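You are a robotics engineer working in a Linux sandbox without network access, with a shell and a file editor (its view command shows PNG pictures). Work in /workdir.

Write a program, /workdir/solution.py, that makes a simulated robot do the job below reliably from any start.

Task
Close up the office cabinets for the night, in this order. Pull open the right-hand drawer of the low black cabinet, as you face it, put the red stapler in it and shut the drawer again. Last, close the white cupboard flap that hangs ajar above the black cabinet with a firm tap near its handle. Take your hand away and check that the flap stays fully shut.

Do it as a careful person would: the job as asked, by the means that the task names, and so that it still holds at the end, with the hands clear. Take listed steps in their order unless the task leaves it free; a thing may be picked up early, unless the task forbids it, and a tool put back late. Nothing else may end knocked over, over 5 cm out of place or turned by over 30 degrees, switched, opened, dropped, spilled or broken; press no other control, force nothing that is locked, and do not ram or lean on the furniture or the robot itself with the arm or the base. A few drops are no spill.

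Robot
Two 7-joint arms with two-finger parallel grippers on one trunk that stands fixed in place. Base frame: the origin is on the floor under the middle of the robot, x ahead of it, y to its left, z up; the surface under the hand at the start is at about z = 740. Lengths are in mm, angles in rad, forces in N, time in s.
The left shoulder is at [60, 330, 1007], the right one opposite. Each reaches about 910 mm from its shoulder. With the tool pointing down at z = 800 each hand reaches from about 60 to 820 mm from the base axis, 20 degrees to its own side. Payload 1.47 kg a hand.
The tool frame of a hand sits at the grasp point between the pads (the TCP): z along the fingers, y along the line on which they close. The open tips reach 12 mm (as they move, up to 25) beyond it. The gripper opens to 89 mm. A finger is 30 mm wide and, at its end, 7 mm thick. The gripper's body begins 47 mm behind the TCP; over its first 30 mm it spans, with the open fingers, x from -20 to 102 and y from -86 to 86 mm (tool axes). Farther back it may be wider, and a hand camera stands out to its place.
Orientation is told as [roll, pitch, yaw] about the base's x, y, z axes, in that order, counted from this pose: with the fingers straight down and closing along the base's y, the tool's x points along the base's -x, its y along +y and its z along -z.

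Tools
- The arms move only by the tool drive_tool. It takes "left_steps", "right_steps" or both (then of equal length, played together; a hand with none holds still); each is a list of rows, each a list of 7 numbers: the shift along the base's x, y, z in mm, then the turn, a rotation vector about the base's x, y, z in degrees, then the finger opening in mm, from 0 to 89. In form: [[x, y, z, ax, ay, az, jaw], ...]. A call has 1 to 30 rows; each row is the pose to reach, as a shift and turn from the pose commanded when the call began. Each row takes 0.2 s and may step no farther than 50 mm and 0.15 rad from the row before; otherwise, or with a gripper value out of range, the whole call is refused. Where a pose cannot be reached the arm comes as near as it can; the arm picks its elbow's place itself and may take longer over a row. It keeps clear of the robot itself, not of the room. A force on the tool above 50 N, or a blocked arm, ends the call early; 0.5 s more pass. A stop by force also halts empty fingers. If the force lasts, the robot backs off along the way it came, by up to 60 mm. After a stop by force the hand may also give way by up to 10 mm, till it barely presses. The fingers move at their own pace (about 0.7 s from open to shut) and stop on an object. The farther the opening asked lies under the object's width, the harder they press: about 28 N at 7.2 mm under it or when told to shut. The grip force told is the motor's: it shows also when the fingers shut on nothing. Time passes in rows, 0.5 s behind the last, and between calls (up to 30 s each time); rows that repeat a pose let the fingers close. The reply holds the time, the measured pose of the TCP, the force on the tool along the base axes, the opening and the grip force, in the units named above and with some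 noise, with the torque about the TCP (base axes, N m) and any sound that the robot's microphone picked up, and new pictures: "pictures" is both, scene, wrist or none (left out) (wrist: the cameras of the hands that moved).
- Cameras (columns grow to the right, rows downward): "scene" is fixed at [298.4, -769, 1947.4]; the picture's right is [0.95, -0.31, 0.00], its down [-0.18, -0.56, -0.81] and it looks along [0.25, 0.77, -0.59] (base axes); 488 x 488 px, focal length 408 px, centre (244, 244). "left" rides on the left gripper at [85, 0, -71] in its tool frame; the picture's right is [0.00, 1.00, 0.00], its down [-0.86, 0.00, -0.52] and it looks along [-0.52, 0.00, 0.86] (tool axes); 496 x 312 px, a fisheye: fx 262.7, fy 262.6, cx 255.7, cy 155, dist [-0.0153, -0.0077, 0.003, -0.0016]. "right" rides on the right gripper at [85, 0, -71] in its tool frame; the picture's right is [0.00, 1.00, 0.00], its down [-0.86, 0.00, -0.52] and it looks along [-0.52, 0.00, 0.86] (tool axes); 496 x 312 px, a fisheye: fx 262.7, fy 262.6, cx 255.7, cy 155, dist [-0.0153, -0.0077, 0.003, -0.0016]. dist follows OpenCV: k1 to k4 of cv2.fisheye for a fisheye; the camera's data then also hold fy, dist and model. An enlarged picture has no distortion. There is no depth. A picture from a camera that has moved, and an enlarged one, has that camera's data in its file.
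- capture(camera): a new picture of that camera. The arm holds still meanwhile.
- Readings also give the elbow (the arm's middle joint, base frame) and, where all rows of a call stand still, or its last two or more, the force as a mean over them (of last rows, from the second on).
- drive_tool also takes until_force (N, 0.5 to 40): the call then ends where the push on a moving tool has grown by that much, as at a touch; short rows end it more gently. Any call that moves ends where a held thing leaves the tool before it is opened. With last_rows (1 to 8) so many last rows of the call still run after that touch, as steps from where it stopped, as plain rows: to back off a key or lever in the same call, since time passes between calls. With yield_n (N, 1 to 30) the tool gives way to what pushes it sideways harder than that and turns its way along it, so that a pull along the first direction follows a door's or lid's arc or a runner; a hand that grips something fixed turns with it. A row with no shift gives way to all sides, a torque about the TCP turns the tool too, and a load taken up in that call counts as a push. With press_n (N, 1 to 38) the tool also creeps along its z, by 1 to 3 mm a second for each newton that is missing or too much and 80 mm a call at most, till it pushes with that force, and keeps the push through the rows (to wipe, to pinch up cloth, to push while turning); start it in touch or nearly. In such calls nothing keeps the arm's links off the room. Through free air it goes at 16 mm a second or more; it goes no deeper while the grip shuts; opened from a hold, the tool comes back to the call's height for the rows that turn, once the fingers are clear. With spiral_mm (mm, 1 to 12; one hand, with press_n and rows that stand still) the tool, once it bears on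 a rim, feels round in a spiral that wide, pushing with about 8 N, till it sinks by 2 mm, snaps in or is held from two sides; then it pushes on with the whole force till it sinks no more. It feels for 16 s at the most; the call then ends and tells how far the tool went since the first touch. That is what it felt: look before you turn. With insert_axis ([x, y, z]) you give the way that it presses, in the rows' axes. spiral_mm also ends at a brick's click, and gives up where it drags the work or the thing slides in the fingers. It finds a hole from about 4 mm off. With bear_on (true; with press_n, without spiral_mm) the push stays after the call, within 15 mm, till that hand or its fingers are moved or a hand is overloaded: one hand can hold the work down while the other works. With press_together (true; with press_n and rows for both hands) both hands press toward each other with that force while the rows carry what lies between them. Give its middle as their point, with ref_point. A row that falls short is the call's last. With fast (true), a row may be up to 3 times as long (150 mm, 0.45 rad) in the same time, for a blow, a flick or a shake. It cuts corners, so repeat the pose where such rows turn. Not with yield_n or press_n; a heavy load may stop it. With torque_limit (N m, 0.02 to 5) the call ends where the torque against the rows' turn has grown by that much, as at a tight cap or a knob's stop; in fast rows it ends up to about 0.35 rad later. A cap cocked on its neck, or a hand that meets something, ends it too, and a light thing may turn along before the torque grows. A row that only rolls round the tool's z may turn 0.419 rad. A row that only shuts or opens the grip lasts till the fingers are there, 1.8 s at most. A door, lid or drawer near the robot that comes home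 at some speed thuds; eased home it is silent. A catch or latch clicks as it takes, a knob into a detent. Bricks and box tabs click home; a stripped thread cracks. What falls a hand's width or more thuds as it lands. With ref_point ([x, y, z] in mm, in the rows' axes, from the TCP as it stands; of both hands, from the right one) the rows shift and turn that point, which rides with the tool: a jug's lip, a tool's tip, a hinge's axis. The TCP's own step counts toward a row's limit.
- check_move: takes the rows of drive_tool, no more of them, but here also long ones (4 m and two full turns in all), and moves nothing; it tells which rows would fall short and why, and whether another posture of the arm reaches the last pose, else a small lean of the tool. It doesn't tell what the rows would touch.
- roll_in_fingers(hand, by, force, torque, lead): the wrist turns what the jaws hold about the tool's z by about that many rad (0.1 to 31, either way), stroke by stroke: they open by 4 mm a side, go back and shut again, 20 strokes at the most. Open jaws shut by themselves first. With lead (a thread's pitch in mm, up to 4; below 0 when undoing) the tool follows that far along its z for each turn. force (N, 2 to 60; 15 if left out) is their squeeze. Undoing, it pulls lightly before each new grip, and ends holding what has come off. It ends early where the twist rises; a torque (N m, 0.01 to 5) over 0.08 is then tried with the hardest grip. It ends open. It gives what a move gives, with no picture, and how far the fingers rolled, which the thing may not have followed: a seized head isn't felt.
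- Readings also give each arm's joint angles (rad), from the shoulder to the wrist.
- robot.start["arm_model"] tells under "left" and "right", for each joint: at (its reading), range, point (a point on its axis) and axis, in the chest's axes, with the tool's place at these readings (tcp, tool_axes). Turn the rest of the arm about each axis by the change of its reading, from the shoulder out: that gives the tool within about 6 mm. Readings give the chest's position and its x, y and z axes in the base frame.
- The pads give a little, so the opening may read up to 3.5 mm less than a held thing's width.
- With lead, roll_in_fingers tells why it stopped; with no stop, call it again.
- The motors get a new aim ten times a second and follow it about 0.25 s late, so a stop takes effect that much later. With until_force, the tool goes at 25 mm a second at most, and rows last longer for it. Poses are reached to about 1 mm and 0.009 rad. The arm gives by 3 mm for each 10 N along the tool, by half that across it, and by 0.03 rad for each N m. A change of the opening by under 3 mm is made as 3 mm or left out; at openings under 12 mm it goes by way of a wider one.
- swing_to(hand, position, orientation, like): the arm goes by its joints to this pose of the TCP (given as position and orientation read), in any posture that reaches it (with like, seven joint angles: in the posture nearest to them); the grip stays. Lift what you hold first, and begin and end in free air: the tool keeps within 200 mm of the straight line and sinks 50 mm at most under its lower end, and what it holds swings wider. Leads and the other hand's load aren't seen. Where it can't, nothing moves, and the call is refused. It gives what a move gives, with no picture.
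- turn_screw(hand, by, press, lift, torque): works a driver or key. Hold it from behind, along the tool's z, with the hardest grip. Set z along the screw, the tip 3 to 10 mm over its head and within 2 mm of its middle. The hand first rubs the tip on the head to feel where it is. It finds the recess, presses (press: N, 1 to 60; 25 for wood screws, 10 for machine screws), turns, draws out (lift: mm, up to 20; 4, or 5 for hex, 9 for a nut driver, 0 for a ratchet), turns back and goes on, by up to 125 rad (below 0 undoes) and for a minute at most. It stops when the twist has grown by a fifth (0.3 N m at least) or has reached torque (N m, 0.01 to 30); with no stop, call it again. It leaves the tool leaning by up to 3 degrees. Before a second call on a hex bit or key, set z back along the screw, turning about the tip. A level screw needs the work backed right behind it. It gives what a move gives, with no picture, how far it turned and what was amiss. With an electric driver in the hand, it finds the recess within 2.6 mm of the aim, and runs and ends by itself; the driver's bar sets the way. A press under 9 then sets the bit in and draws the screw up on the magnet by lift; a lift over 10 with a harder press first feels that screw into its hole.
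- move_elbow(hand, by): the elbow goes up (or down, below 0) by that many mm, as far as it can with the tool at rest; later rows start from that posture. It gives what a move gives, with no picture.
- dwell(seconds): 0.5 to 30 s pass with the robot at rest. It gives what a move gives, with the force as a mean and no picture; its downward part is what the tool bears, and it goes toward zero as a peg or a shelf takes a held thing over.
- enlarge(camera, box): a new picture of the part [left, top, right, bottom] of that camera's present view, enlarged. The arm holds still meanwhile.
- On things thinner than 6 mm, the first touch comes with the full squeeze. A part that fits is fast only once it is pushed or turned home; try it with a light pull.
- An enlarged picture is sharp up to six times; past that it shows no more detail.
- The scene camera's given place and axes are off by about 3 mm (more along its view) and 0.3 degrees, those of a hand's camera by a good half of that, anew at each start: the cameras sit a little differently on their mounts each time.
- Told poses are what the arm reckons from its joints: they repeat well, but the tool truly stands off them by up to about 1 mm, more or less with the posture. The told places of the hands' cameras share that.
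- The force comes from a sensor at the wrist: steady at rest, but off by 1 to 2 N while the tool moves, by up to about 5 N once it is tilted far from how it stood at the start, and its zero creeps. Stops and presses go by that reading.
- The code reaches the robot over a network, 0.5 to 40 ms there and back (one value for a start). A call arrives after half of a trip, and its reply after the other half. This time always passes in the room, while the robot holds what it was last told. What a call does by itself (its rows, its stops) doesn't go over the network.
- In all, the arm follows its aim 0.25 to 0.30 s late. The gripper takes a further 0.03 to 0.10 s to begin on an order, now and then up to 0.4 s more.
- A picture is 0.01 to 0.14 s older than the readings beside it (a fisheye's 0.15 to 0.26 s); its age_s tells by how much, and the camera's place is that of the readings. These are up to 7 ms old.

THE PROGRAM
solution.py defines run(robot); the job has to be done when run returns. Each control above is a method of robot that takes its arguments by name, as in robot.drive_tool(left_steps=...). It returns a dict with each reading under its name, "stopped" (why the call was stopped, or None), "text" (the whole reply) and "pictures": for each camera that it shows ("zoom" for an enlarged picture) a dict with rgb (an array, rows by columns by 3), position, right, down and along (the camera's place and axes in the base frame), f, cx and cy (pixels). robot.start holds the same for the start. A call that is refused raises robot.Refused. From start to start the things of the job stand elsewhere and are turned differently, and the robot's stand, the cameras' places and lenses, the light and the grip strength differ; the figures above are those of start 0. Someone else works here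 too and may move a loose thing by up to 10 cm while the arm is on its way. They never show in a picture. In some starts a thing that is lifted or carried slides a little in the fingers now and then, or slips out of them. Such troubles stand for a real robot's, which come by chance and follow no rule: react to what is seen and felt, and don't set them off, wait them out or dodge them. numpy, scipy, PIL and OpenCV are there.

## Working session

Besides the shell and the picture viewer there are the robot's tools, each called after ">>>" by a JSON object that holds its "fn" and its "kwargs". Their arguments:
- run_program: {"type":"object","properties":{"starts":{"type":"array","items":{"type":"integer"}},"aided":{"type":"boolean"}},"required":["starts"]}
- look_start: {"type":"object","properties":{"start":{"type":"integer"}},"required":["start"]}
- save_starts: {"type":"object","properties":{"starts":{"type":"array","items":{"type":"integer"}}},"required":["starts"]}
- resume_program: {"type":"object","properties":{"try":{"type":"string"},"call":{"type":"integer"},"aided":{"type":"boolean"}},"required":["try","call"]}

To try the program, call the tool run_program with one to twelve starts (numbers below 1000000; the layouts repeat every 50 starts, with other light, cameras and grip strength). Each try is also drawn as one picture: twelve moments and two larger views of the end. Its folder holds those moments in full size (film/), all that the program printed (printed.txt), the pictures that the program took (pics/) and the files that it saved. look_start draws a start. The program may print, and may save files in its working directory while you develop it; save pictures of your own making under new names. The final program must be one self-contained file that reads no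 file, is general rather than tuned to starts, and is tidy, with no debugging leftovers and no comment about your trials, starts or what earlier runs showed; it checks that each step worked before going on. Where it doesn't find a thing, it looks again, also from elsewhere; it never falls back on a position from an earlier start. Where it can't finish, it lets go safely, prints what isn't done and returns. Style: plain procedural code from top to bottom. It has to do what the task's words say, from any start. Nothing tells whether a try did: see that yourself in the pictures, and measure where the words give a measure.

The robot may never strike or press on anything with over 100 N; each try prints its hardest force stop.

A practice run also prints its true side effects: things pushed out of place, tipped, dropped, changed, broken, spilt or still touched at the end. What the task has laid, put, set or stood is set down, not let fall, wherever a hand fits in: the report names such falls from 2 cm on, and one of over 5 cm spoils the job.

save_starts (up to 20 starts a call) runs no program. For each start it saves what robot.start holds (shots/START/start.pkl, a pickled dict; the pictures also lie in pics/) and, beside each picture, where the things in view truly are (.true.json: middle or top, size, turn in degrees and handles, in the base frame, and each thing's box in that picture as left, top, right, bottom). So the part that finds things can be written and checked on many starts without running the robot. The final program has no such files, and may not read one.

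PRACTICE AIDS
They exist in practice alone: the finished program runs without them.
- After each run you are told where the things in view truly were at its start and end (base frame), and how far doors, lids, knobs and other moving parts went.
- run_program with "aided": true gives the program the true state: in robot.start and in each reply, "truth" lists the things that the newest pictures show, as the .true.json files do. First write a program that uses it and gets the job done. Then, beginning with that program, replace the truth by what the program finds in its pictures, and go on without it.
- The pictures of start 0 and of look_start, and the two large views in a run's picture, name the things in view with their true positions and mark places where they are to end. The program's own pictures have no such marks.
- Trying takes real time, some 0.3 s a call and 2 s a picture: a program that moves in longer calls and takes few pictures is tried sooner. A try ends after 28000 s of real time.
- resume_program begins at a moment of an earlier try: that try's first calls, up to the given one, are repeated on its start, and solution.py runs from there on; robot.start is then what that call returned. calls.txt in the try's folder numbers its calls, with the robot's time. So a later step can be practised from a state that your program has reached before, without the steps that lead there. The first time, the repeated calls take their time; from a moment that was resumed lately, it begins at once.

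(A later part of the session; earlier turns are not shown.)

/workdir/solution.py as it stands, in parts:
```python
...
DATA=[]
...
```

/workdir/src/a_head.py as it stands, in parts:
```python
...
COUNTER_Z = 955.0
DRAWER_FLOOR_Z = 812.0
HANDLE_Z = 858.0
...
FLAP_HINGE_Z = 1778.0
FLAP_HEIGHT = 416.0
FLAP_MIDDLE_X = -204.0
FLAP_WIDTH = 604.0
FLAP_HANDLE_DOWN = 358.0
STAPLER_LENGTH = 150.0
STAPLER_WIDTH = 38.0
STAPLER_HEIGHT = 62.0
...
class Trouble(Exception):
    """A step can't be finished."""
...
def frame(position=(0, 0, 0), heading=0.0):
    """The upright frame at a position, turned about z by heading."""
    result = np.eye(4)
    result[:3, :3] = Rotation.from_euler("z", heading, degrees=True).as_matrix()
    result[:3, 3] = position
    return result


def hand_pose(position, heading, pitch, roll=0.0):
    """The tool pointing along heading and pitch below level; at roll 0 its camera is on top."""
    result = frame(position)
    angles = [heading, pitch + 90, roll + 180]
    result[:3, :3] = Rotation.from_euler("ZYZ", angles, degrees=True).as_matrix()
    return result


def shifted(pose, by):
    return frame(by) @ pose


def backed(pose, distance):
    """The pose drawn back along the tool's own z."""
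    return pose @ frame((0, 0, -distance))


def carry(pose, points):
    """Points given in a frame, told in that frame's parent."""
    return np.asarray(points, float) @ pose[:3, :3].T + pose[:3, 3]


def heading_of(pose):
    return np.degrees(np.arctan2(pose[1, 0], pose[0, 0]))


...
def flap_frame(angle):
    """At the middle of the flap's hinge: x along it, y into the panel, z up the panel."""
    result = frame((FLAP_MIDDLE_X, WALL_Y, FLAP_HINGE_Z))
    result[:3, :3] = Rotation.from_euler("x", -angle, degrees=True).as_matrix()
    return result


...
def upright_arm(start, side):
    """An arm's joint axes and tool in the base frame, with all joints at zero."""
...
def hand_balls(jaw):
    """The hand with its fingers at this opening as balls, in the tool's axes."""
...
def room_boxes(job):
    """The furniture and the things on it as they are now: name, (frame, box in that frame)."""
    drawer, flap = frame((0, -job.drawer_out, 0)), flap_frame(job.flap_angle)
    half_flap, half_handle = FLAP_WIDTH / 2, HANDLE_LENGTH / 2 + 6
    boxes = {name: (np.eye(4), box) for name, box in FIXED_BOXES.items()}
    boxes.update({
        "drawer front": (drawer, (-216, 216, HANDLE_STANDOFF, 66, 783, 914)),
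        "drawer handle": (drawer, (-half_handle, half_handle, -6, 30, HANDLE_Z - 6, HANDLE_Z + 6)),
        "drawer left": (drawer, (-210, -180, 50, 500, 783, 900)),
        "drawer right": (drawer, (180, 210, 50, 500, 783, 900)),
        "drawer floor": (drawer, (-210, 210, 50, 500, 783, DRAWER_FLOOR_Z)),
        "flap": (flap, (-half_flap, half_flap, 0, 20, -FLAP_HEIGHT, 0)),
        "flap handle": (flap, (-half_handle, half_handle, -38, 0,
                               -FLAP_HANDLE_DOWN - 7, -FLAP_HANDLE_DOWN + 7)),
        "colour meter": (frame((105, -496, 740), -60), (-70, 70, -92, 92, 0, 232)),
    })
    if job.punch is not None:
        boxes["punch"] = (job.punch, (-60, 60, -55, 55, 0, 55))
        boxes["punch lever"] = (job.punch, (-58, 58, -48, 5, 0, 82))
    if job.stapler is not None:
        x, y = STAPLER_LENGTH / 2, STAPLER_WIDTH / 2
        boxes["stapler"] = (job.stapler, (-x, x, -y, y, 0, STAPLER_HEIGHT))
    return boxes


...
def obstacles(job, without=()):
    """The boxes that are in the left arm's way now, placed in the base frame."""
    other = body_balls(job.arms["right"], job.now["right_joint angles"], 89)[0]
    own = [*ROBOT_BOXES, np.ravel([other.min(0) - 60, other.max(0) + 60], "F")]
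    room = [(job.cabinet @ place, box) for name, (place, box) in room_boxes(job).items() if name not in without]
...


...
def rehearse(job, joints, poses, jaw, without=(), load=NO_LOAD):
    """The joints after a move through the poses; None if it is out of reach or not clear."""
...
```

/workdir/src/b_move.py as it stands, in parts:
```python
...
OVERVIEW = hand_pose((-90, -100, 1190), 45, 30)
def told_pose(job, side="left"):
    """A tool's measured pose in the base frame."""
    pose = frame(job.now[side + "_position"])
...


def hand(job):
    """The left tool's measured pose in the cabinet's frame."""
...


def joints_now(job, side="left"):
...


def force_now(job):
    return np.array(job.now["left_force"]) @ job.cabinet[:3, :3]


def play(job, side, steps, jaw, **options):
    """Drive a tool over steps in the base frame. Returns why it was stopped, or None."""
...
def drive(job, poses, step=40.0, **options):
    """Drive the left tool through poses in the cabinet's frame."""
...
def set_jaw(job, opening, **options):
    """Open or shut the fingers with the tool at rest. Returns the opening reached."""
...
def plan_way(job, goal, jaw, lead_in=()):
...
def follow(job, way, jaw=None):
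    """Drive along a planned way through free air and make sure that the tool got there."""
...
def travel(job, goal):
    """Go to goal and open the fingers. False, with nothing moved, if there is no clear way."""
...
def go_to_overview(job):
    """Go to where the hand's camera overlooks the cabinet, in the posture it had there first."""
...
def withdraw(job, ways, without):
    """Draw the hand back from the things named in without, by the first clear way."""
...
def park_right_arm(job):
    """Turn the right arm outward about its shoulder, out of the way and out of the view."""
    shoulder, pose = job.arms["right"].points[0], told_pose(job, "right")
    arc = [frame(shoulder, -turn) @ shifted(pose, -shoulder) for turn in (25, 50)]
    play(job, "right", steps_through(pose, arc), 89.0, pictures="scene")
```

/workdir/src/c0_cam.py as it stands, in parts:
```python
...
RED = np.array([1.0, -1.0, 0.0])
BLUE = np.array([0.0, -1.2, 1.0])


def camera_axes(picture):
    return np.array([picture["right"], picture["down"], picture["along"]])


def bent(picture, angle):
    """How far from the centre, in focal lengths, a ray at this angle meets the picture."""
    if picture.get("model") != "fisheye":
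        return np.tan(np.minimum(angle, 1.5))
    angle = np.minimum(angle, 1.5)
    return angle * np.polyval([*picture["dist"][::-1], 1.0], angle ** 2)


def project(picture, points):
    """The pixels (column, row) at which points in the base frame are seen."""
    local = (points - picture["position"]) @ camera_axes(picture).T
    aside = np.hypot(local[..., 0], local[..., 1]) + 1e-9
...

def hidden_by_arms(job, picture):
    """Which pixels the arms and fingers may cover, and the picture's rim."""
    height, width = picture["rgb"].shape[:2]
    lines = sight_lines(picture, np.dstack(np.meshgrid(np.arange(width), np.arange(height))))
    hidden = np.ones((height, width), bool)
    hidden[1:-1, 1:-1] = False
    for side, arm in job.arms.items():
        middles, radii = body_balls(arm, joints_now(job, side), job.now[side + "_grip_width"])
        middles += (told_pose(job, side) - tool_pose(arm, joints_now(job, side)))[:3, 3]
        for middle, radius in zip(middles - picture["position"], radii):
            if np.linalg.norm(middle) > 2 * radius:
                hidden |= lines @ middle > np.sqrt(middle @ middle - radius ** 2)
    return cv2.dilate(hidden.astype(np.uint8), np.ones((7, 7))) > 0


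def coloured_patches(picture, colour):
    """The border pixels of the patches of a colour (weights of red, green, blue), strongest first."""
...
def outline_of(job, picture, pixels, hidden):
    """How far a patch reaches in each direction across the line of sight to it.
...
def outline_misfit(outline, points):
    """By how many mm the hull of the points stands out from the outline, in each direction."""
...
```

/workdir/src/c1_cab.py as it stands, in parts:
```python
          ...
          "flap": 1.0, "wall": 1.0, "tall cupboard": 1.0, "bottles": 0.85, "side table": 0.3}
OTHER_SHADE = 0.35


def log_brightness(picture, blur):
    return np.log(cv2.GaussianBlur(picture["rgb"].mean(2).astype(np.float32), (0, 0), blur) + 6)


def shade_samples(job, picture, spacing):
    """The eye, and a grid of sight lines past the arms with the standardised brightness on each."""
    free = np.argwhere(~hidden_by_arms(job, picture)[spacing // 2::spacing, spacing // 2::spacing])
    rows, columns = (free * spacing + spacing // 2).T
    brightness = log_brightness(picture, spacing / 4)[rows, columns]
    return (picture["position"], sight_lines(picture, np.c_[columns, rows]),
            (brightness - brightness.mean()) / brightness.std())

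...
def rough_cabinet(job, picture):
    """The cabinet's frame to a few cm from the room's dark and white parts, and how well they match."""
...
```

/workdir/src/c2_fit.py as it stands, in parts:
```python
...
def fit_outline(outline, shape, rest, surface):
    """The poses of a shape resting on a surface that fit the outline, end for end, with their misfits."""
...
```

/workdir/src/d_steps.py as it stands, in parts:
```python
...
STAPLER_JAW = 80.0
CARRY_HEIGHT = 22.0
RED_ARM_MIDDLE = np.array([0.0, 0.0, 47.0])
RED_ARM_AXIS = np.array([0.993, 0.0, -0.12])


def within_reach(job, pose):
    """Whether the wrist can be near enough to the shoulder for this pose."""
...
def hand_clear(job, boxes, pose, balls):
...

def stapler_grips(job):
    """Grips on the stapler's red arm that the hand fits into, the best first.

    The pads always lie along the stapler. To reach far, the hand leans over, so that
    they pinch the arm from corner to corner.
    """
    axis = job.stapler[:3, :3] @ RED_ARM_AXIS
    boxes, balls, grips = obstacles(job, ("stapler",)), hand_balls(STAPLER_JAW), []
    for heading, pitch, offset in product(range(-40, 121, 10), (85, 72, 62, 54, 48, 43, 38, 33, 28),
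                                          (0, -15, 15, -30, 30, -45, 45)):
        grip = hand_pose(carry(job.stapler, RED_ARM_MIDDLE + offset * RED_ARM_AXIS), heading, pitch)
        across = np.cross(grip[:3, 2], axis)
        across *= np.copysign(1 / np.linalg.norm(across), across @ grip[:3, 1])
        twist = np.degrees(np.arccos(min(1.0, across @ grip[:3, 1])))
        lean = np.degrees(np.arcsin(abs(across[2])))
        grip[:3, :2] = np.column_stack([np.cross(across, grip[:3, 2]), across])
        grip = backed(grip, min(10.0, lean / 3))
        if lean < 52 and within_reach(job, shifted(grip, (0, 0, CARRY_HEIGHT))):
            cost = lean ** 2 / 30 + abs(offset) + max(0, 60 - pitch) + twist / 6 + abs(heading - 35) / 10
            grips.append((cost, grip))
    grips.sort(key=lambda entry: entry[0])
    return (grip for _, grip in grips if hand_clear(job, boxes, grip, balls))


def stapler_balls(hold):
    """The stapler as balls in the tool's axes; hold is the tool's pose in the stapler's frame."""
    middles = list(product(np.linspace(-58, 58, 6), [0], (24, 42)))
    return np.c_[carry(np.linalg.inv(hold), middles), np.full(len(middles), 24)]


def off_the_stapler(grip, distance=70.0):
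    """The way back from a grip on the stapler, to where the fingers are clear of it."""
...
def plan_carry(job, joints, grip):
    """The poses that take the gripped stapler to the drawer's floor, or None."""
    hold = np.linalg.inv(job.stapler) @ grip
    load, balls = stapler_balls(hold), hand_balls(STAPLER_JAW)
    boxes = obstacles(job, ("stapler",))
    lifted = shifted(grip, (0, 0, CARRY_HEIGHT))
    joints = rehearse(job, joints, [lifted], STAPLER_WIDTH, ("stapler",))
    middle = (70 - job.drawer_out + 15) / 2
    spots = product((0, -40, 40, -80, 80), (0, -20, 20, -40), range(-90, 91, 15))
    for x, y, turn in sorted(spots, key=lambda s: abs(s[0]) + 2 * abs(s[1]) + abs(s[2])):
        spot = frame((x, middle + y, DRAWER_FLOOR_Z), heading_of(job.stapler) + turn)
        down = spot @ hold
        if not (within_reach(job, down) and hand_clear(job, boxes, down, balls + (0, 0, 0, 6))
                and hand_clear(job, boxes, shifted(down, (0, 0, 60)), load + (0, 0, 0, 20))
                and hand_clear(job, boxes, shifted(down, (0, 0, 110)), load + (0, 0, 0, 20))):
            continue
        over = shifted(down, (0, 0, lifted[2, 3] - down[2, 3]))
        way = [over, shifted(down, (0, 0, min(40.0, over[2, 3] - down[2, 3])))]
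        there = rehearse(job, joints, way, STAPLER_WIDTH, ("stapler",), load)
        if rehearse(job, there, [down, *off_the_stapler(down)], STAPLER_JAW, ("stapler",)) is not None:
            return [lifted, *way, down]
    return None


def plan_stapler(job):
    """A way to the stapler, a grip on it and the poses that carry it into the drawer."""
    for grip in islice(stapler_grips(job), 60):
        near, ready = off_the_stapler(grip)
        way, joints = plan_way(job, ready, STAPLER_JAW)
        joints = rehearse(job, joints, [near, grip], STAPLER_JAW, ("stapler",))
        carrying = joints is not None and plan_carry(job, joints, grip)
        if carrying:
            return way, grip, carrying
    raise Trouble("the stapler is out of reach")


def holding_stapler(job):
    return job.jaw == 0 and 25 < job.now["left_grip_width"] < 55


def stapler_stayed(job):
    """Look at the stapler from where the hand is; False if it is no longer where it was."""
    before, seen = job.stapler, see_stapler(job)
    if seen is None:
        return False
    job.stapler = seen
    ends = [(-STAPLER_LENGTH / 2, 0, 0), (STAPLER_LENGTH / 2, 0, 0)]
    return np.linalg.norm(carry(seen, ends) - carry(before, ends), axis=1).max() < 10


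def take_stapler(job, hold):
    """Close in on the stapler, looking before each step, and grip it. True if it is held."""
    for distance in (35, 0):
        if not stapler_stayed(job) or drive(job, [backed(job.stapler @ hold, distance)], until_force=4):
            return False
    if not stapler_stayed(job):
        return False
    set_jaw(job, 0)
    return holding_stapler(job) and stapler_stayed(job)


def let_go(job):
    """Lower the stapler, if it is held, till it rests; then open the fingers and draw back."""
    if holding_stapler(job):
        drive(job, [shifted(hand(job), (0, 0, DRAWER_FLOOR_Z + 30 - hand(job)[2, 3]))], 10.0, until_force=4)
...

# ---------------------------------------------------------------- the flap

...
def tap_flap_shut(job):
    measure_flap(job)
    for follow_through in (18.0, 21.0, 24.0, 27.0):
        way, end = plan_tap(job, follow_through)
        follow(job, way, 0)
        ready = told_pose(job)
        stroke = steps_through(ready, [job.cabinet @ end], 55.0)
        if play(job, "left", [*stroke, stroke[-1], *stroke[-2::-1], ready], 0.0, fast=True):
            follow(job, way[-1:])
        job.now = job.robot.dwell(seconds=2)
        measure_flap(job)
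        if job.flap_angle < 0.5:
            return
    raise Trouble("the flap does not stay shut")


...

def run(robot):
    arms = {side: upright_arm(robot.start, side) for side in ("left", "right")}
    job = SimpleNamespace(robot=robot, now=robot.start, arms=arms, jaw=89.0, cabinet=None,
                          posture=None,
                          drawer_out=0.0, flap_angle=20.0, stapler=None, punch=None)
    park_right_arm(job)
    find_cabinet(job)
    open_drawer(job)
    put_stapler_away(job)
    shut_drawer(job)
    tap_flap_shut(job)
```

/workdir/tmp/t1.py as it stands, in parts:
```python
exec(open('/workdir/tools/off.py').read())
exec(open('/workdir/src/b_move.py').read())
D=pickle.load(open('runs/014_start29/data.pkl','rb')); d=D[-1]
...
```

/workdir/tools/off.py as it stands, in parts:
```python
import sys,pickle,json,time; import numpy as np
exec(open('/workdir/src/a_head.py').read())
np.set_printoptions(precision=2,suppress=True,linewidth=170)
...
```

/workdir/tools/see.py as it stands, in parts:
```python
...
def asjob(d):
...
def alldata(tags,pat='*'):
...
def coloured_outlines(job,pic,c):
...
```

View /workdir/tmp/m.png

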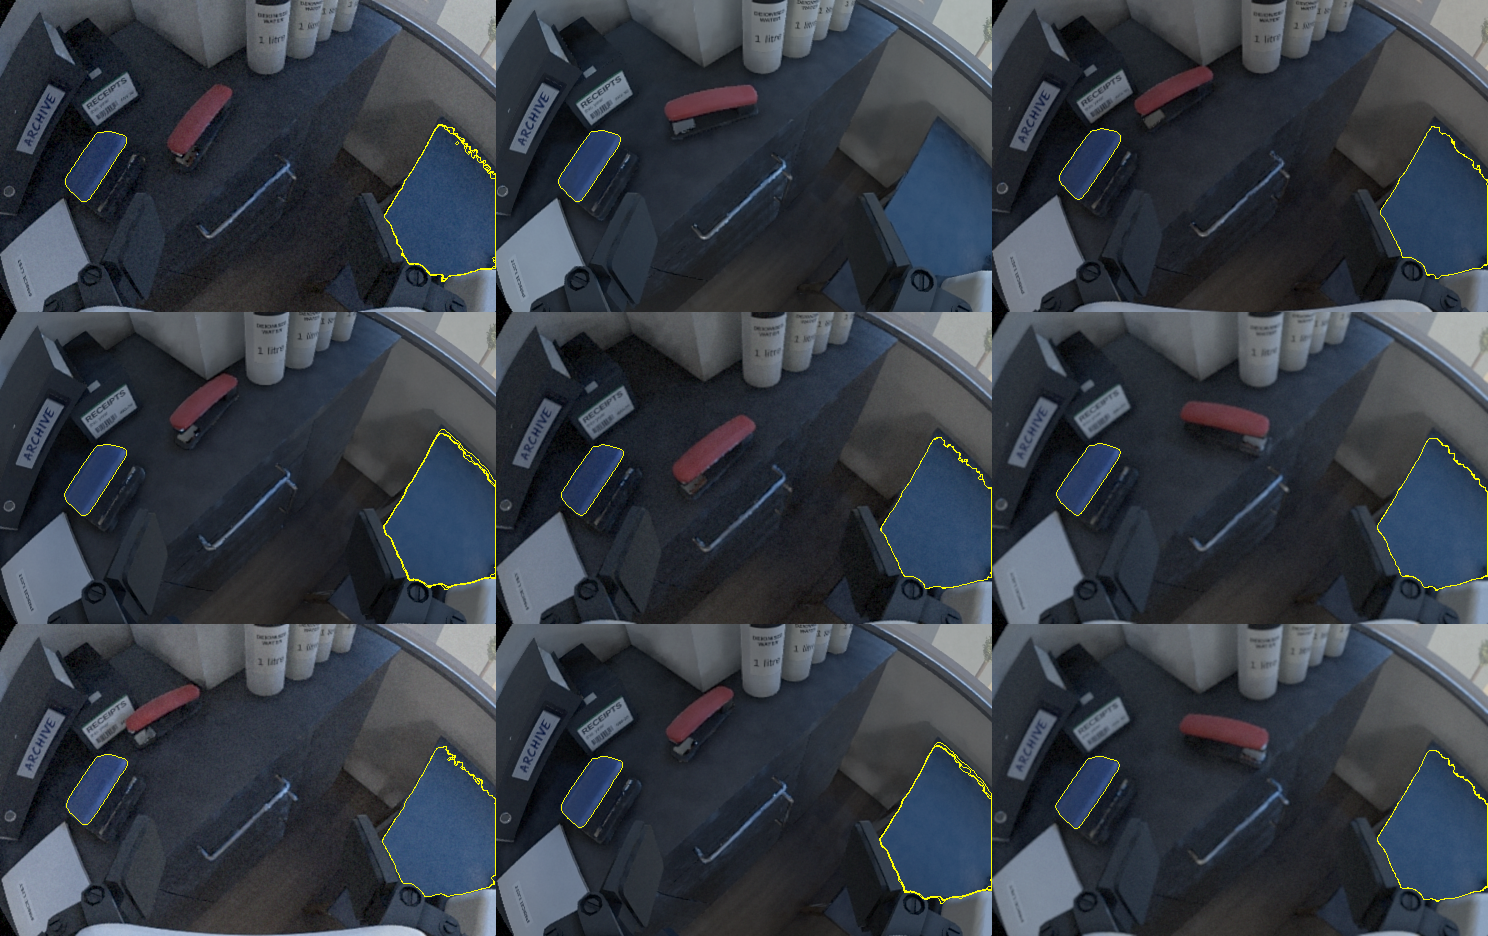

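```bash
cd /workdir; cat > tmp/t11.py <<'E'
import os; os.environ['SRC']='a_head b_move c0_cam c1_cab c2_fit'
exec(open('/workdir/tools/see.py').read())
N=frame((-168,162,955),20); O=[]
for d in alldata(('over','find','see','drawer','flap'),'01[45]*'):
    job=asjob(d); c=carry(N,(0,-20,72))
    for o in coloured_outlines(job,d['pic'],BLUE):
        if np.linalg.norm(np.cross(c-o.eye,o.sight))<30 and o.cut.sum()<10: o.tag=d['tag']; O.append(o); break
print(len(O),{t:sum(o.tag==t for o in O) for t in ('over','find','see','drawer','flap')})
def shape(p): return np.array([(s*x,y,z) for x,y,z in p.reshape(-1,3) for s in(-1,1)])
p0=np.array([(48,-46,80),(58,-36,76),(58,0,62),(54,5,62),(50,-44,70),(56,0,54)],float).ravel()
f=least_squares(lambda p:np.r_[np.concatenate([outline_misfit(o,carry(N,shape(p))) for o in O]),(p-p0)*1.0],p0,loss='soft_l1',f_scale=2)
print(f.x.reshape(-1,3).round(),np.sqrt((f.fun**2).mean()))
S=shape(f.x.round())
R=[]
for d in alldata(('over',),'01[45]*'):
    job=asjob(d); F=sorted([(m,p) for o in coloured_outlines(job,d['pic'],BLUE) for m,p in fit_outline(o,S,np.eye(4),955)],key=lambda f:f[0])
    print([(round(m,1),p[:2,3].round().tolist(),round(heading_of(p))) for m,p in F[:3]])
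E
python3 tmp/t11.py | sed 's/np.float64//g'
```

```text
90 {'over': 18, 'find': 39, 'see': 0, 'drawer': 33, 'flap': 0}
[[ 47. -54.  83.]
 [ 50. -58.  81.]
 [ 54. -18.  68.]
 [ 47.  40.  39.]
 [ 48. -24.  36.]
 [ 55. -10.  55.]] 2.5874895252440866
[((0.8), [-168.0, 161.0], 20), ((20.2), [-160.0, 144.0], -164), ((63.9), [113.0, -232.0], 38)]
[((1.3), [-166.0, 163.0], 19), ((20.5), [-158.0, 147.0], -163), ((57.8), [110.0, -236.0], 80)]
[((1.0), [-170.0, 165.0], 20), ((19.6), [-162.0, 149.0], -164)]
[((1.5), [-171.0, 168.0], 20), ((19.4), [-164.0, 152.0], -163), ((64.4), [113.0, -236.0], 75)]
[((1.1), [-164.0, 163.0], 19), ((20.1), [-156.0, 147.0], -164), ((60.0), [114.0, -240.0], 79)]
[((0.8), [-166.0, 162.0], 20), ((19.7), [-158.0, 146.0], -164)]
[((0.8), [-169.0, 161.0], 21), ((19.9), [-161.0, 145.0], -163), ((64.4), [112.0, -234.0], 74)]
[((1.1), [-170.0, 165.0], 19), ((19.6), [-162.0, 149.0], -164)]
[((0.7), [-168.0, 159.0], 20), ((20.1), [-160.0, 143.0], -164), ((65.6), [109.0, -240.0], 81)]
[((0.9), [-168.0, 164.0], 20), ((20.1), [-160.0, 147.0], -164), ((57.8), [113.0, -237.0], 78)]
[((0.9), [-168.0, 159.0], 20), ((19.5), [-160.0, 143.0], -165), ((66.4), [109.0, -239.0], 76)]
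[((0.7), [-165.0, 159.0], 19), ((19.9), [-157.0, 142.0], -164), ((54.9), [112.0, -241.0], 77)]
[((0.9), [-167.0, 163.0], 19), ((20.2), [-159.0, 147.0], -163), ((64.1), [109.0, -233.0], 78)]
[((1.0), [-166.0, 163.0], 19), ((19.9), [-158.0, 146.0], -163)]
[((0.8), [-169.0, 161.0], 20), ((20.1), [-161.0, 145.0], -163), ((65.8), [109.0, -235.0], 77)]
[((0.9), [-169.0, 163.0], 20), ((19.9), [-161.0, 147.0], -164), ((52.4), [112.0, -238.0], 80)]
[((1.0), [-168.0, 159.0], 20), ((19.4), [-160.0, 143.0], -164), ((61.0), [111.0, -239.0], 77)]
[((0.8), [-166.0, 160.0], 20), ((20.1), [-158.0, 143.0], -164), ((56.5), [110.0, -241.0], 80)]
```

```bash
cd /workdir; cat > tmp/t12.py <<'E'
exec(open('/workdir/tmp/t11.py').read().split("p0=")[0])
O=[o for o in O if o.cut.sum()==0]
p0=np.array([(48,-55,82),(56,-30,68),(50,40,40),(54,-15,45)],float).ravel()
f=least_squares(lambda p:np.r_[np.concatenate([outline_misfit(o,carry(N,shape(p))) for o in O]),(p-p0)*1.0],p0,loss='soft_l1',f_scale=2)
print(f.x.reshape(-1,3).round(),np.sqrt((f.fun**2).mean()))
S=shape(f.x.round())
print(np.array([min(m for m,p in fit_outline(o,S,np.eye(4),955)) for o in O]).round(1))
E
python3 tmp/t12.py; grep -v play runs/015_start15/trace.txt | cut -c1-220 | sed -n 1,40p
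```

```text
90 {'over': 18, 'find': 39, 'see': 0, 'drawer': 33, 'flap': 0}
[[ 49. -62.  84.]
 [ 54. -40.  75.]
 [ 49.  37.  41.]
 [ 50. -23.  36.]] 2.3931079580925263
[1.1 1.7 1.  1.  0.9 1.6 1.7 1.  1.3 0.9 1.6 0.9 0.9 1.1 1.3 1.5 1.2 1.4 1.2 1.4 1.7 1.  1.  1.1 0.8 2.1 0.8 0.8 0.9 0.9 2.9 0.9 0.9 2.  1.1 1.  1.  0.9 2.6 1.1 1.  0.8
 1.1 2.5 0.9 0.9 0.8 1.3 0.8 1.1 0.9 1.  0.9 1.7 1.2 1.3 1.2 1.1 1.6 1.2 1.1 1.3 1.3 2.4 0.9 0.9 1.  0.9 0.8 1.5 0.9 2.6 1.  1.  1.2 0.9 2.1 0.9 0.9 1.2 0.8 1.7 1.  0.9
 0.9 1.1 1.7 1.  1.1 1.1]
over t 8.1 [ -90.23 -100.13 1190.3 ] F [-0.21  0.07 -0.1 ] w 88.9 q4 1.89   ('stapler', [54.0, 158.0, 955.0], -170, 0) -0.0
drawer t 34.0 [ -88.95 -307.03 1190.  ] F [-0.35 -0.07 -0.2 ] w 88.9 q4 1.72   ('stapler', [54.0, 158.0, 955.0], -170, 0) 
posture [ 0.95 -0.08 -0.27  1.89 -1.06  0.69  1.3 ] [ 0.89 -0.08 -0.21  1.89 -1.05  0.68  1.3 ] 
find t 35.9 [ -90.65  -99.56 1190.7 ] F [-0.28  0.14 -0.3 ] w 88.9 q4 1.89   ('stapler', [54.0, 158.0, 955.0], -170, 0) -0.0
see t 39.0 [   9.12  140.64 1075.6 ] F [-0.21 -0.07  0.1 ] w 80.1 q4 1.11   ('stapler', [54.0, 158.0, 955.0], -170, 0) -0.0
see t 42.4 [  30.48  149.84 1030.3 ] F [-0.42 -0.14  0.2 ] w 80.1 q4 1.03   ('stapler', [6.0, 144.0, 955.0], -169, 0) -0.0
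posture [ 0.94 -0.08 -0.27  1.89 -1.05  0.69  1.3 ] [ 0.89 -0.08 -0.21  1.89 -1.05  0.68  1.3 ] 
find t 48.3 [ -90.58  -99.07 1191.5 ] F [-0.14  0.14 -0.2 ] w 88.9 q4 1.89   ('stapler', [6.0, 144.0, 955.0], -169, 0) -0.0
see t 50.5 [ -23.12  126.36 1086.7 ] F [-0.07  0.35  0.1 ] w 80.1 q4 0.88   ('stapler', [6.0, 144.0, 955.0], -169, 0) -0.0
see t 53.2 [  -8.77  134.92 1036.2 ] F [-0.28 -0.14  0.1 ] w 80.1 q4 0.93   ('stapler', [6.0, 144.0, 955.0], -169, 0) -0.0
see t 55.2 [   4.88  142.62 1004.1 ] F [-0.28 -0.    0.3 ] w 80.1 q4 0.84   ('stapler', [6.0, 144.0, 955.0], -169, 0) -0.0
see t 56.8 [   4.88  142.76 1004.1 ] F [-0.21 -0.07  0.4 ] w 36.3 q4 0.84   ('stapler', [6.0, 144.0, 955.0], -169, 0) -0.0
posture [ 0.99 -0.08 -0.3   1.89 -1.06  0.7   1.3 ] [ 0.89 -0.08 -0.21  1.89 -1.05  0.68  1.3 ] 
find t 65.4 [ -89.8  -101.12 1190.1 ] F [-0.28 -0.14  0.  ] w 88.9 q4 1.89   ('stapler', [14.0, 68.0, 954.0], -171, 91) -0.0
see t 67.7 [ -18.67   62.51 1083.4 ] F [-0.14  0.28 -0.5 ] w 80.1 q4 1.09   ('stapler', [14.0, 68.0, 954.0], -171, 91) -0.0
see t 70.4 [  -2.05   64.7  1032.5 ] F [-0.07 -0.21  0.2 ] w 80.1 q4 1.13   ('stapler', [14.0, 68.0, 954.0], -171, 91) -0.0
see t 72.6 [  14.21   67.95 1001.2 ] F [ 0.07 -0.21  0.2 ] w 80.1 q4 1.08   ('stapler', [14.0, 68.0, 954.0], -171, 91) -0.0
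see t 74.2 [  14.21   68.24 1004.1 ] F [ 0.21 -0.64  3.6 ] w 46.9 q4 1.08  ['heard: thud'] ('stapler', [12.0, 76.0, 954.0], -169, 92) 9.0
posture [ 0.99 -0.08 -0.31  1.89 -1.06  0.69  1.3 ] [ 0.89 -0.08 -0.21  1.89 -1.05  0.68  1.3 ] 
find t 80.7 [ -90.23  -99.14 1190.6 ] F [-0.14 -0.    0.1 ] w 88.9 q4 1.89   ('stapler', [12.0, 80.0, 954.0], -166, 91) -0.0
see t 82.8 [ -19.09   68.87 1083.6 ] F [-0.42  0.14 -0.1 ] w 80.1 q4 1.11   ('stapler', [12.0, 80.0, 954.0], -166, 91) -0.0
see t 85.6 [  -4.17   74.03 1033.7 ] F [ 0.07 -0.07  0.2 ] w 80.1 q4 1.15   ('stapler', [12.0, 80.0, 954.0], -166, 91) -0.0
see t 88.4 [  11.88   79.34 1001.5 ] F [-0.07 -0.64  0.4 ] w 80.1 q4 1.10   ('stapler', [12.0, 80.0, 954.0], -166, 91) -0.0
see t 90.0 [  11.38   79.83 1004.8 ] F [-0.71  0.28  3.6 ] w 47.3 q4 1.10  ['heard: thud'] ('stapler', [8.0, 88.0, 954.0], -165, 92) 9.0
posture [ 0.87 -0.07 -0.2   1.88 -1.04  0.68  1.29] [ 0.89 -0.08 -0.21  1.89 -1.05  0.68  1.3 ] 
find t 103.0 [ -88.81  -98.57 1191.  ] F [-0.07  0.21  0.  ] w 88.4 q4 1.88   ('stapler', [-3.0, -92.0, 811.0], -162, 91) -0.0
drawer t 129.4 [ -89.38 -100.41 1190.4 ] F [-0.21  0.07 -0.1 ] w 88.9 q4 1.89   ('stapler', [-3.0, 204.0, 811.0], -162, 91) 
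flap t 132.2 [-399.87  -29.63 1489.6 ] F [ 0.14  0.42 -0.5 ] w 88.9 q4 1.85   ('stapler', [-3.0, 204.0, 811.0], -162, 91) 
flap t 142.8 [-400.65  -29.56 1489.6 ] F [-0.57 -0.    0.2 ] w 88.9 q4 1.86  ['stops so far: 1, the hardest at 50 N'] ('stapler', [-3.0, 204.0, 811.0], -162, 91) 
```

```bash
cd /workdir; cp -r src tmp/src_bak1; python3 - <<'E'
import re
def sub(f,a,b,n=1):
    s=open(f).read(); assert a in s,(f,a); open(f,'w').write(s.replace(a,b,n))
sub('src/a_head.py','FLAP_HEIGHT = 416.0','FLAP_HEIGHT = 413.0')
sub('src/a_head.py','(-58, 58, -48, 5, 0, 82)','(-58, 58, -55, 5, 0, 83)')
sub('src/b_move.py','''def force_now(job):
    return np.array(job.now["left_force"]) @ job.cabinet[:3, :3]


''','')
open('tools/dev.py','a').write('''def force_now(job):
    return np.array(job.now["left_force"]) @ job.cabinet[:3, :3]
''')
sub('src/c1_cab.py','''def log_brightness(picture, blur):
    return np.log(cv2.GaussianBlur(picture["rgb"].mean(2).astype(np.float32), (0, 0), blur) + 6)


''','')
sub('src/c0_cam.py','''BLUE = np.array([0.0, -1.2, 1.0])

''','''BLUE = np.array([0.0, -1.2, 1.0])
# Where else to look from: a shift and a turn of the hand.
OTHER_VIEWS = [((70, 0, 0), 0), ((100, -20, 0), -10), ((-60, -40, 40), 10), ((0, -80, 60), 0)]


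def look(job):
    """A picture from the left hand's camera, taken once the arm has come to rest."""
    job.now = job.robot.dwell(seconds=0.5)
    return job.robot.capture(camera="left")["pictures"]["left"]


def pictures_from(job, *views):
    """Pictures from these poses and, for as long as more are asked for, from others near them."""
    for (shift, turn), view in product([((0, 0, 0), 0), *OTHER_VIEWS], views):
        if travel(job, frame(view[:3, 3] + shift, turn) @ shifted(view, -view[:3, 3])):
            yield look(job)

''')
sub('src/c0_cam.py','''def hidden_by_arms(''','''def log_brightness(picture, blur):
    return np.log(cv2.GaussianBlur(picture["rgb"].mean(2).astype(np.float32), (0, 0), blur) + 6)


def values_at(job, picture, image, points):
    """What an image made from the picture holds where points in the cabinet's frame are seen."""
    pixels = project(picture, carry(job.cabinet, points))
    return ndimage.map_coordinates(image, [pixels[..., 1], pixels[..., 0]], order=1, mode="nearest")


def hidden_by_arms(''')
E
cat > src/c2_fit.py <<'E'


def handle_contrast(job, picture, image, guesses):
    """How clearly a bright bow handle stands out at each guess of (x, y, heading)."""
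    bar = [((x, 0, HANDLE_Z), (0, 11, 0)) for x in np.linspace(-88, 88, 17)]
    posts = [((x, y, HANDLE_Z), (11, 0, 0)) for x in (-100, 100) for y in (11, 15, 19, 23, 27)]
    middles, aside = np.array(bar + posts).transpose(1, 0, 2)
    points = np.array([middles, middles - aside, middles + aside])
    turns = Rotation.from_euler("z", guesses[:, 2:], degrees=True).as_matrix()
    points = np.einsum("gij,spj->sgpi", turns, points) + (guesses * (1, 1, 0))[:, None]
    on, *beside = values_at(job, picture, image, points)
    return (on - np.maximum(*beside)).mean(1)


def find_handle(job, view, xs, ys, headings):
    """The pose on the floor under the drawer's handle, sought near these guesses."""
    guesses = np.array(list(product(xs, ys, headings)), float)
    for picture in pictures_from(job, view):
        image = log_brightness(picture, 1.2)
        first = guesses[handle_contrast(job, picture, image, guesses).argmax()]
        fit = minimize(lambda guess: -handle_contrast(job, picture, image, guess[None])[0], first,
                       method="Nelder-Mead",
                       options={"initial_simplex": first + np.diag([2, 2, 1, 0])[:, :3], "xatol": 0.05})
        if -fit.fun > LEAST_HANDLE_CONTRAST:
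            return frame((*fit.x[:2], 0), fit.x[2])
    raise Trouble("the drawer's handle is not to be seen")


def find_cabinet(job):
    """Find the cabinet roughly with the fixed camera, then closely by its drawer's handle."""
    park_right_arm(job)
    for _ in range(3):
        cabinet, match = rough_cabinet(job, job.robot.capture(camera="scene")["pictures"]["scene"])
        if match > LEAST_ROOM_MATCH:
            job.cabinet, near = cabinet, range(-60, 61, 4)
            job.cabinet = cabinet @ find_handle(job, OVERVIEW, near, near, range(-8, 9, 2))
            go_to_overview(job)
            return
    raise Trouble("the cabinet is not to be seen")


def measure_drawer(job):
    view = shifted(OVERVIEW, (0, -0.7 * job.drawer_out, 0))
    job.drawer_out = max(0.0, -find_handle(job, view, range(-12, 13, 4), range(-380, 21, 3), [0])[1, 3])


# ---------------------------------------------------------------- finding the stapler and the hole punch

# The red arm's cross-sections from mouth to hinge: x, half width, z of bottom, shoulder and top.
RED_ARM_SECTIONS = [(-67, 7, 48, 55, 56), (-60, 14.5, 49, 55, 59), (-32, 17, 45, 54, 59), (0, 17.6, 40, 52, 57.5),
                    (35, 17, 35, 46, 51), (67, 15, 31, 39.5, 43), (71, 7, 32, 40, 41)]
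RED_ARM = np.array([(x, side * share * half, z) for x, half, *heights in RED_ARM_SECTIONS
                    for share, z in zip((1, 1, 0.55), heights) for side in (-1, 1)])
BLUE_LEVER = np.array([(side * x, y, z) for x, y, z in [(49, -62, 84), (54, -40, 75), (49, 37, 41), (50, -23, 36)]
                       for side in (-1, 1)])
LARGEST_MISFIT = 4.0


def resting(roll):
    """The stapler's frame when it rests at the origin, upright (roll 0) or on a side (roll 90 or -90)."""
    pose = frame((0, 0, STAPLER_WIDTH / 2 if roll else 25))
    pose[:3, :3] = Rotation.from_euler("x", roll, degrees=True).as_matrix()
    return pose @ frame((0, 0, -25))


def fit_outline(outline, shape, rest, surface):
    """The poses of a shape resting on a surface that fit the outline, end for end, with their misfits."""
    points = carry(rest, shape)
    ends = outline.sight + 0.01 * np.outer((-1, 1), outline.lengthwise)
    ends = outline.eye + ends * (surface + points[:, 2].mean() - outline.eye[2]) / np.minimum(ends[:, 2:], -0.05)
    along = np.degrees(np.arctan2(*(ends[1] - ends[0])[1::-1]))

    def placed(guess):
        return frame((*guess[:2], surface), guess[2])

    for heading in (along, along + 180):
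        middle = ends.mean(0) - carry(frame(heading=heading), points.mean(0))
        fit = least_squares(lambda guess: outline_misfit(outline, carry(placed(guess), points)),
                            (*middle[:2], heading), max_nfev=30)
        yield np.sqrt(np.sum(fit.fun ** 2) / np.sum(~outline.cut)), placed(fit.x) @ rest


def in_drawer(job, pose):
    x, y, z = pose[:3, 3]
    return z < HANDLE_Z and abs(x) < 190 and 50 < y + job.drawer_out < 500


def on_counter(pose):
    x, y, z = pose[:3, 3]
    return z > HANDLE_Z and abs(x) < 500 and 15 < y < 400


def sightings(job, picture, colour, shape, rolls, largest_cut):
    """The poses on the counter or in the drawer in which a coloured shape fits the picture, best first."""
    hidden = hidden_by_arms(job, picture)
    outlines = [outline_of(job, picture, pixels, hidden) for pixels in coloured_patches(picture, colour)]
    fits = [fit for outline, roll, surface in product(outlines, rolls, (COUNTER_Z, DRAWER_FLOOR_Z))
            if outline.cut.mean() < largest_cut for fit in fit_outline(outline, shape, resting(roll), surface)]
    return [pose for misfit, pose in sorted(fits, key=lambda fit: fit[0])
            if misfit < LARGEST_MISFIT and (on_counter(pose) or in_drawer(job, pose))]


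def find_stapler(job):
    """Look for the stapler on the counter and in the drawer, and note the hole punch beside it."""
    go_to_overview(job)
    for picture in pictures_from(job, OVERVIEW, shifted(OVERVIEW, (0, -140, -40))):
        job.punch = next(iter(sightings(job, picture, BLUE, BLUE_LEVER, [0], 0.3)), job.punch)
        for job.stapler in sightings(job, picture, RED, RED_ARM, (0, 90, -90), 0.3):
            return
    raise Trouble("the stapler is not to be seen")


def stapler_stayed(job, tolerance=12.0):
    """Look at the stapler from where the hand is; False if it is no longer where it was."""
    roll = 90 * round(job.stapler[2, 1])
    ends = [(-STAPLER_LENGTH / 2, 0, 25), (STAPLER_LENGTH / 2, 0, 25)]
    for pose in sightings(job, look(job), RED, RED_ARM, [roll], 0.9):
        if np.linalg.norm(carry(pose, ends) - carry(job.stapler, ends), axis=1).max() < tolerance:
            job.stapler = pose
            return True
    return False


# ---------------------------------------------------------------- seeing how the flap stands

FLAP_VIEW = hand_pose((-400, -30, 1490), 80, 0)
LEAST_EDGE_CONTRAST = 0.3
LEAST_JOINT_WIDTH = 1.8


def joint_width(job, picture):
    """How wide the dark joint beside the flap's lower right corner looks, in mm.

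    It is seen at a slant, so that the flap covers it unless it is fully home.
    """
    xs, zs = np.meshgrid(FLAP_WIDTH / 2 + np.arange(-40, 40, 0.5), np.arange(10, 85) - FLAP_HEIGHT)
    points = carry(flap_frame(0), np.dstack([xs, 0 * xs, zs]))
    profile = values_at(job, picture, picture["rgb"].mean(2), points).mean(0)
    darkness = 1 - profile / ndimage.grey_closing(profile, 50)
    return 20 * ndimage.uniform_filter1d(darkness, 40)[30:-30].max()


def measure_flap(job):
    """Note the flap's angle: 0 if its joint shows, else from where its bright face ends."""
    angles = np.arange(1, 35, 0.25)
    sides = [[(x, 0, z - FLAP_HEIGHT) for x in range(-280, 281, 10)] for z in (4, -4)]
    points = np.stack([carry(flap_frame(angle), sides) for angle in angles], 1)
    for picture in pictures_from(job, FLAP_VIEW):
        above, below = values_at(job, picture, log_brightness(picture, 1.0), points)
        contrast = (above - below).mean(1)
        if joint_width(job, picture) > LEAST_JOINT_WIDTH and contrast[angles > 4].max() < 2 * LEAST_EDGE_CONTRAST:
            job.flap_angle = 0.0
            return
        if contrast.max() > LEAST_EDGE_CONTRAST:
            job.flap_angle = angles[contrast.argmax()]
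            return
    raise Trouble("the flap is not to be seen")
E
python3 - <<'E'
def sub(f,a,b,n=1):
    s=open(f).read(); assert a in s,(f,a); open(f,'w').write(s.replace(a,b,n))
sub('/workdir/src/c1_cab.py','OTHER_SHADE = 0.35\n','OTHER_SHADE = 0.35\nLEAST_ROOM_MATCH = 0.5\nLEAST_HANDLE_CONTRAST = 0.35\n')
sub('/workdir/src/b_move.py',', 89.0, pictures="scene")',', 89.0)')
f='/workdir/src/d_steps.py'
s=open(f).read()
a=s.index('def stapler_grips'); b=s.index('def stapler_balls')
s=s[:a]+'''def stapler_grips(job):
    """Grips on the stapler that the hand fits into, the best first.

    The pads always lie along the stapler. Upright, it is taken by its red arm; to reach far,
    the hand leans over and pinches that arm from corner to corner. On its side, it is taken
    near the hinge.
    """
    upright = job.stapler[2, 2] > 0.5
    middle, axis, largest_lean = UPRIGHT_GRIP if upright else SIDE_GRIP
    boxes, grips = obstacles(job, ("stapler",)), []
    balls = np.vstack([hand_balls(STAPLER_JAW), hand_balls(STAPLER_WIDTH)])
    for heading, pitch, offset in product(range(-40, 121, 10), (85, 72, 62, 54, 48, 43, 38, 33, 28),
                                          (0, -15, 15, -30, 30, -45, 45, -60)):
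        point = np.add(middle, np.multiply(offset, axis))
        grip = hand_pose(carry(job.stapler, point), heading, pitch)
        across = np.cross(grip[:3, 2], job.stapler[:3, :3] @ axis)
        across *= np.copysign(1 / np.linalg.norm(across), across @ grip[:3, 1])
        twist = np.degrees(np.arccos(min(1.0, across @ grip[:3, 1])))
        lean = np.degrees(np.arcsin(abs(across[2])))
        grip[:3, :2] = np.column_stack([np.cross(across, grip[:3, 2]), across])
        grip = backed(grip, min(10.0, lean / 3))
        lowest = (carry(grip, balls[:, :3])[:, 2] - balls[:, 3]).min()
        grip = shifted(grip, (0, 0, 0 if upright else max(0.0, COUNTER_Z + 4 - lowest)))
        if abs(point[0]) < 50 and lean < largest_lean and within_reach(job, shifted(grip, (0, 0, CARRY_HEIGHT))):
            cost = lean ** 2 / 30 + abs(offset) + max(0, 60 - pitch) + twist / 6 + abs(heading - 35) / 10
            grips.append((cost, grip))
    grips.sort(key=lambda entry: entry[0])
    return (grip for _, grip in grips if hand_clear(job, boxes, grip, hand_balls(STAPLER_JAW)))


'''+s[b:]
s=s.replace('''RED_ARM_MIDDLE = np.array([0.0, 0.0, 47.0])
RED_ARM_AXIS = np.array([0.993, 0.0, -0.12])
''','''# The best point to grip and the line along the pads, in the stapler's frame, and the hand's largest lean.
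UPRIGHT_GRIP = ((0, 0, 47), (0.993, 0, -0.12), 52)
SIDE_GRIP = ((45, 0, 26), (1, 0, 0), 15)
''')
s=s.replace('''    boxes = obstacles(job, ("stapler",))
    lifted''','''    boxes = obstacles(job, ("stapler", "drawer floor"))
    lifted''')
s=s.replace('product((0, -40, 40, -80, 80), (0, -20, 20, -40)','product((0, -40, 40, -80), (0, -20, 20, -40)')
s=s.replace('''        spot = frame((x, middle + y, DRAWER_FLOOR_Z), heading_of(job.stapler) + turn)
        down = spot @ hold
''','''        down = frame((x, middle + y, DRAWER_FLOOR_Z), turn) @ shifted(grip, (*-job.stapler[:2, 3], -COUNTER_Z))
''')
s=s.replace('''    hold = np.linalg.inv(job.stapler) @ grip
    load, balls = stapler_balls(hold), hand_balls(STAPLER_JAW)
''','''    load, balls = stapler_balls(np.linalg.inv(job.stapler) @ grip), hand_balls(STAPLER_JAW)
''')
a=s.index('def plan_stapler'); b=s.index('# ---------------------------------------------------------------- the flap')
s=s[:a]+'''def plan_stapler(job):
    """A way to the stapler, and a grip on it by which it can be carried into the drawer."""
    for grip in islice(stapler_grips(job), 60):
        near, ready = off_the_stapler(grip)
        way, joints = plan_way(job, ready, STAPLER_JAW)
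        joints = rehearse(job, joints, [near, grip], STAPLER_JAW, ("stapler",))
        if joints is not None and plan_carry(job, joints, grip):
            return way, grip
    raise Trouble("the stapler is out of reach")


def holding_stapler(job):
    return job.jaw == 0 and 25 < job.now["left_grip_width"] < 68


def take_stapler(job, hold):
    """Close in on the stapler, looking before each step, and grip it. True if it is held."""
    for distance in (35, 0):
        if not stapler_stayed(job) or drive(job, [backed(job.stapler @ hold, distance)], until_force=4):
            return False
    if not stapler_stayed(job):
        return False
    set_jaw(job, 0)
    return holding_stapler(job) and stapler_stayed(job, tolerance=30.0)


def let_go(job):
    """Lower the stapler, if it is held, till it rests; then open the fingers and draw back."""
    if holding_stapler(job):
        drive(job, [shifted(hand(job), (0, 0, DRAWER_FLOOR_Z + 15 - hand(job)[2, 3]))], 10.0, until_force=4)
    set_jaw(job, STAPLER_JAW)
    withdraw(job, [off_the_stapler(hand(job), distance) for distance in (70, 50, 30)], ("stapler",))


def move_stapler(job):
    """One go at taking the stapler and setting it down in the drawer."""
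    way, grip = plan_stapler(job)
    follow(job, way, STAPLER_JAW)
    if take_stapler(job, np.linalg.inv(job.stapler) @ grip):
        in_hand = np.linalg.inv(hand(job)) @ job.stapler
        for pose in plan_carry(job, joints_now(job), hand(job)) or ():
            if drive(job, [pose], 25.0) or not holding_stapler(job):
                break
        job.stapler = hand(job) @ in_hand
    let_go(job)


def put_stapler_away(job):
    find_stapler(job)
    for _ in range(8):
        move_stapler(job)
        find_stapler(job)
        if in_drawer(job, job.stapler):
            job.stapler = None
            return
    raise Trouble("the stapler could not be set down in the drawer")


'''+s[b:]
s=s.replace('return [lifted, *way, down]','return [lifted, *way]')
s=s.replace('if job.flap_angle < 0.5:','if job.flap_angle == 0:')
a=s.index('def run(')
s=s[:a]+'''STEPS = [("find the cabinet", find_cabinet), ("open the drawer", open_drawer),
         ("put the stapler in the drawer", put_stapler_away), ("shut the drawer", shut_drawer),
         ("tap the flap shut", tap_flap_shut)]


def run(robot):
    arms = {side: upright_arm(robot.start, side) for side in ("left", "right")}
    job = SimpleNamespace(robot=robot, now=robot.start, arms=arms, jaw=89.0, posture=None, cabinet=None,
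                          drawer_out=0.0, flap_angle=FLAP_AJAR, stapler=None, punch=None)
    for done, (_, step) in enumerate(STEPS):
        try:
            step(job)
        except (Trouble, robot.Refused) as trouble:
            print(f"Stopped: {trouble}. Not done: {', '.join(name for name, _ in STEPS[done:])}.")
            if job.cabinet is not None:
                with suppress(Trouble, robot.Refused):
                    let_go(job)
                    go_to_overview(job)
            return
    print("Done: the stapler is in the shut drawer, and the flap stays shut.")
'''
open(f,'w').write(s)
sub('/workdir/src/a_head.py','FLAP_HANDLE_DOWN = 358.0\n','FLAP_HANDLE_DOWN = 358.0\nFLAP_AJAR = 20.0\n')
E
cat > tools/spy.py <<'E'

# ---- dev only
np.set_printoptions(precision=2,suppress=True,linewidth=200)
import pickle
_log=open('trace.txt','w'); DATA=[]; _J=[]
def log(*a): print(*a,file=_log); _log.flush()
def _extra(r): return [l for l in r['text'].split('\n') if not l.startswith(('left','right','chest','t:','pictures','stopped'))] or ''
_play=play
def play(job,side,steps,jaw,**o):
    s=_play(job,side,steps,jaw,**o)
    if job.cabinet is not None and side=='left':
        r=job.now; e=np.linalg.norm(told_pose(job)[:3,3]-steps[-1][:3,3])
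        log('   play t%.0f n%d'%(r['t'],len(steps)),hand(job)[:3,3].round(),'miss %.0f'%e,'F',(np.array(r['left_force'])@job.cabinet[:3,:3]).round(1),'T',np.array(r['left_torque']),'w',r['left_grip_width'],'q',joints_now(job).round(1),o or '',(s or '')[:100],_extra(r))
    return s
def look(job):
    job.now = job.robot.dwell(seconds=0.5)
    r=job.robot.capture(camera="left"); pic=r["pictures"]["left"]
    DATA.append(dict(tag='look',pic=pic,truth=r.get('truth',[]),cabinet=job.cabinet,out=job.drawer_out,stapler=job.stapler,now={k:v for k,v in job.now.items() if k not in('pictures','arm_model')}))
    return pic
def _P(p): return None if p is None else '%s h%.0f r%.0f'%(p[:3,3].round(),heading_of(p),np.degrees(np.arctan2(p[2,1],p[2,2])))
def _true(job):
    T={t['name']:t for t in DATA[-1]['truth']} if DATA else {}
    o=[]
    if 'stapler' in T: t=T['stapler']; o.append('stapler '+_P(np.linalg.inv(job.cabinet)@frame(t['centre'][:2]+[t['foot_top_z'][0]],t['yaw']))+' tilt %d'%t['tilt'])
    if 'right base drawer' in T: t=T['right base drawer']; o.append('handle %s out %.1f'%(carry(np.linalg.inv(job.cabinet),t['handles'][0]).round(),t['now']))
    if 'right cupboard flap' in T: o.append('flap %.1f'%T['right cupboard flap']['now'])
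    return 'TRUE '+'; '.join(o) if o else ''
def _wrap(name,what):
    f=globals()[name]
    def g(job,*a,**k):
        try: r=f(job,*a,**k)
        except Trouble as e: log(name,'TROUBLE',e); raise
        if DATA and name!='plan_carry' and DATA[-1]['tag']=='look': DATA[-1]['tag']=name
        if what: log(name,'#%d'%(len(DATA)-1),r if isinstance(r,(bool,float)) else '',what(job),_true(job))
        return r
    globals()[name]=g
_wrap('find_cabinet',lambda j:_P(j.cabinet)); _wrap('measure_drawer',lambda j:'%.1f'%j.drawer_out); _wrap('measure_flap',lambda j:j.flap_angle)
_wrap('find_stapler',lambda j:(_P(j.stapler),'punch',_P(j.punch))); _wrap('stapler_stayed',lambda j:_P(j.stapler)); _wrap('joint_width',lambda j:'')
STEPS[0]=(STEPS[0][0],find_cabinet)
_run=run
def run(robot):
    try: _run(robot)
    finally: pickle.dump(DATA,open('data.pkl','wb'))
E
cat > mk.sh <<'E'
#!/bin/bash
cd /workdir
cat src/a_head.py src/b_move.py src/c0_cam.py src/c1_cab.py src/c2_fit.py src/d_steps.py > solution.py
case $1 in spy) cat tools/spy.py >> solution.py;; esac
E
./mk.sh spy; python3 -m pyflakes solution.py 2>&1 | head; cd tmp && python3 -c "import sys; sys.path.insert(0,'..'); import solution"; rm -rf ../__pycache__
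```

```text
python3.13: No module named pyflakes
```

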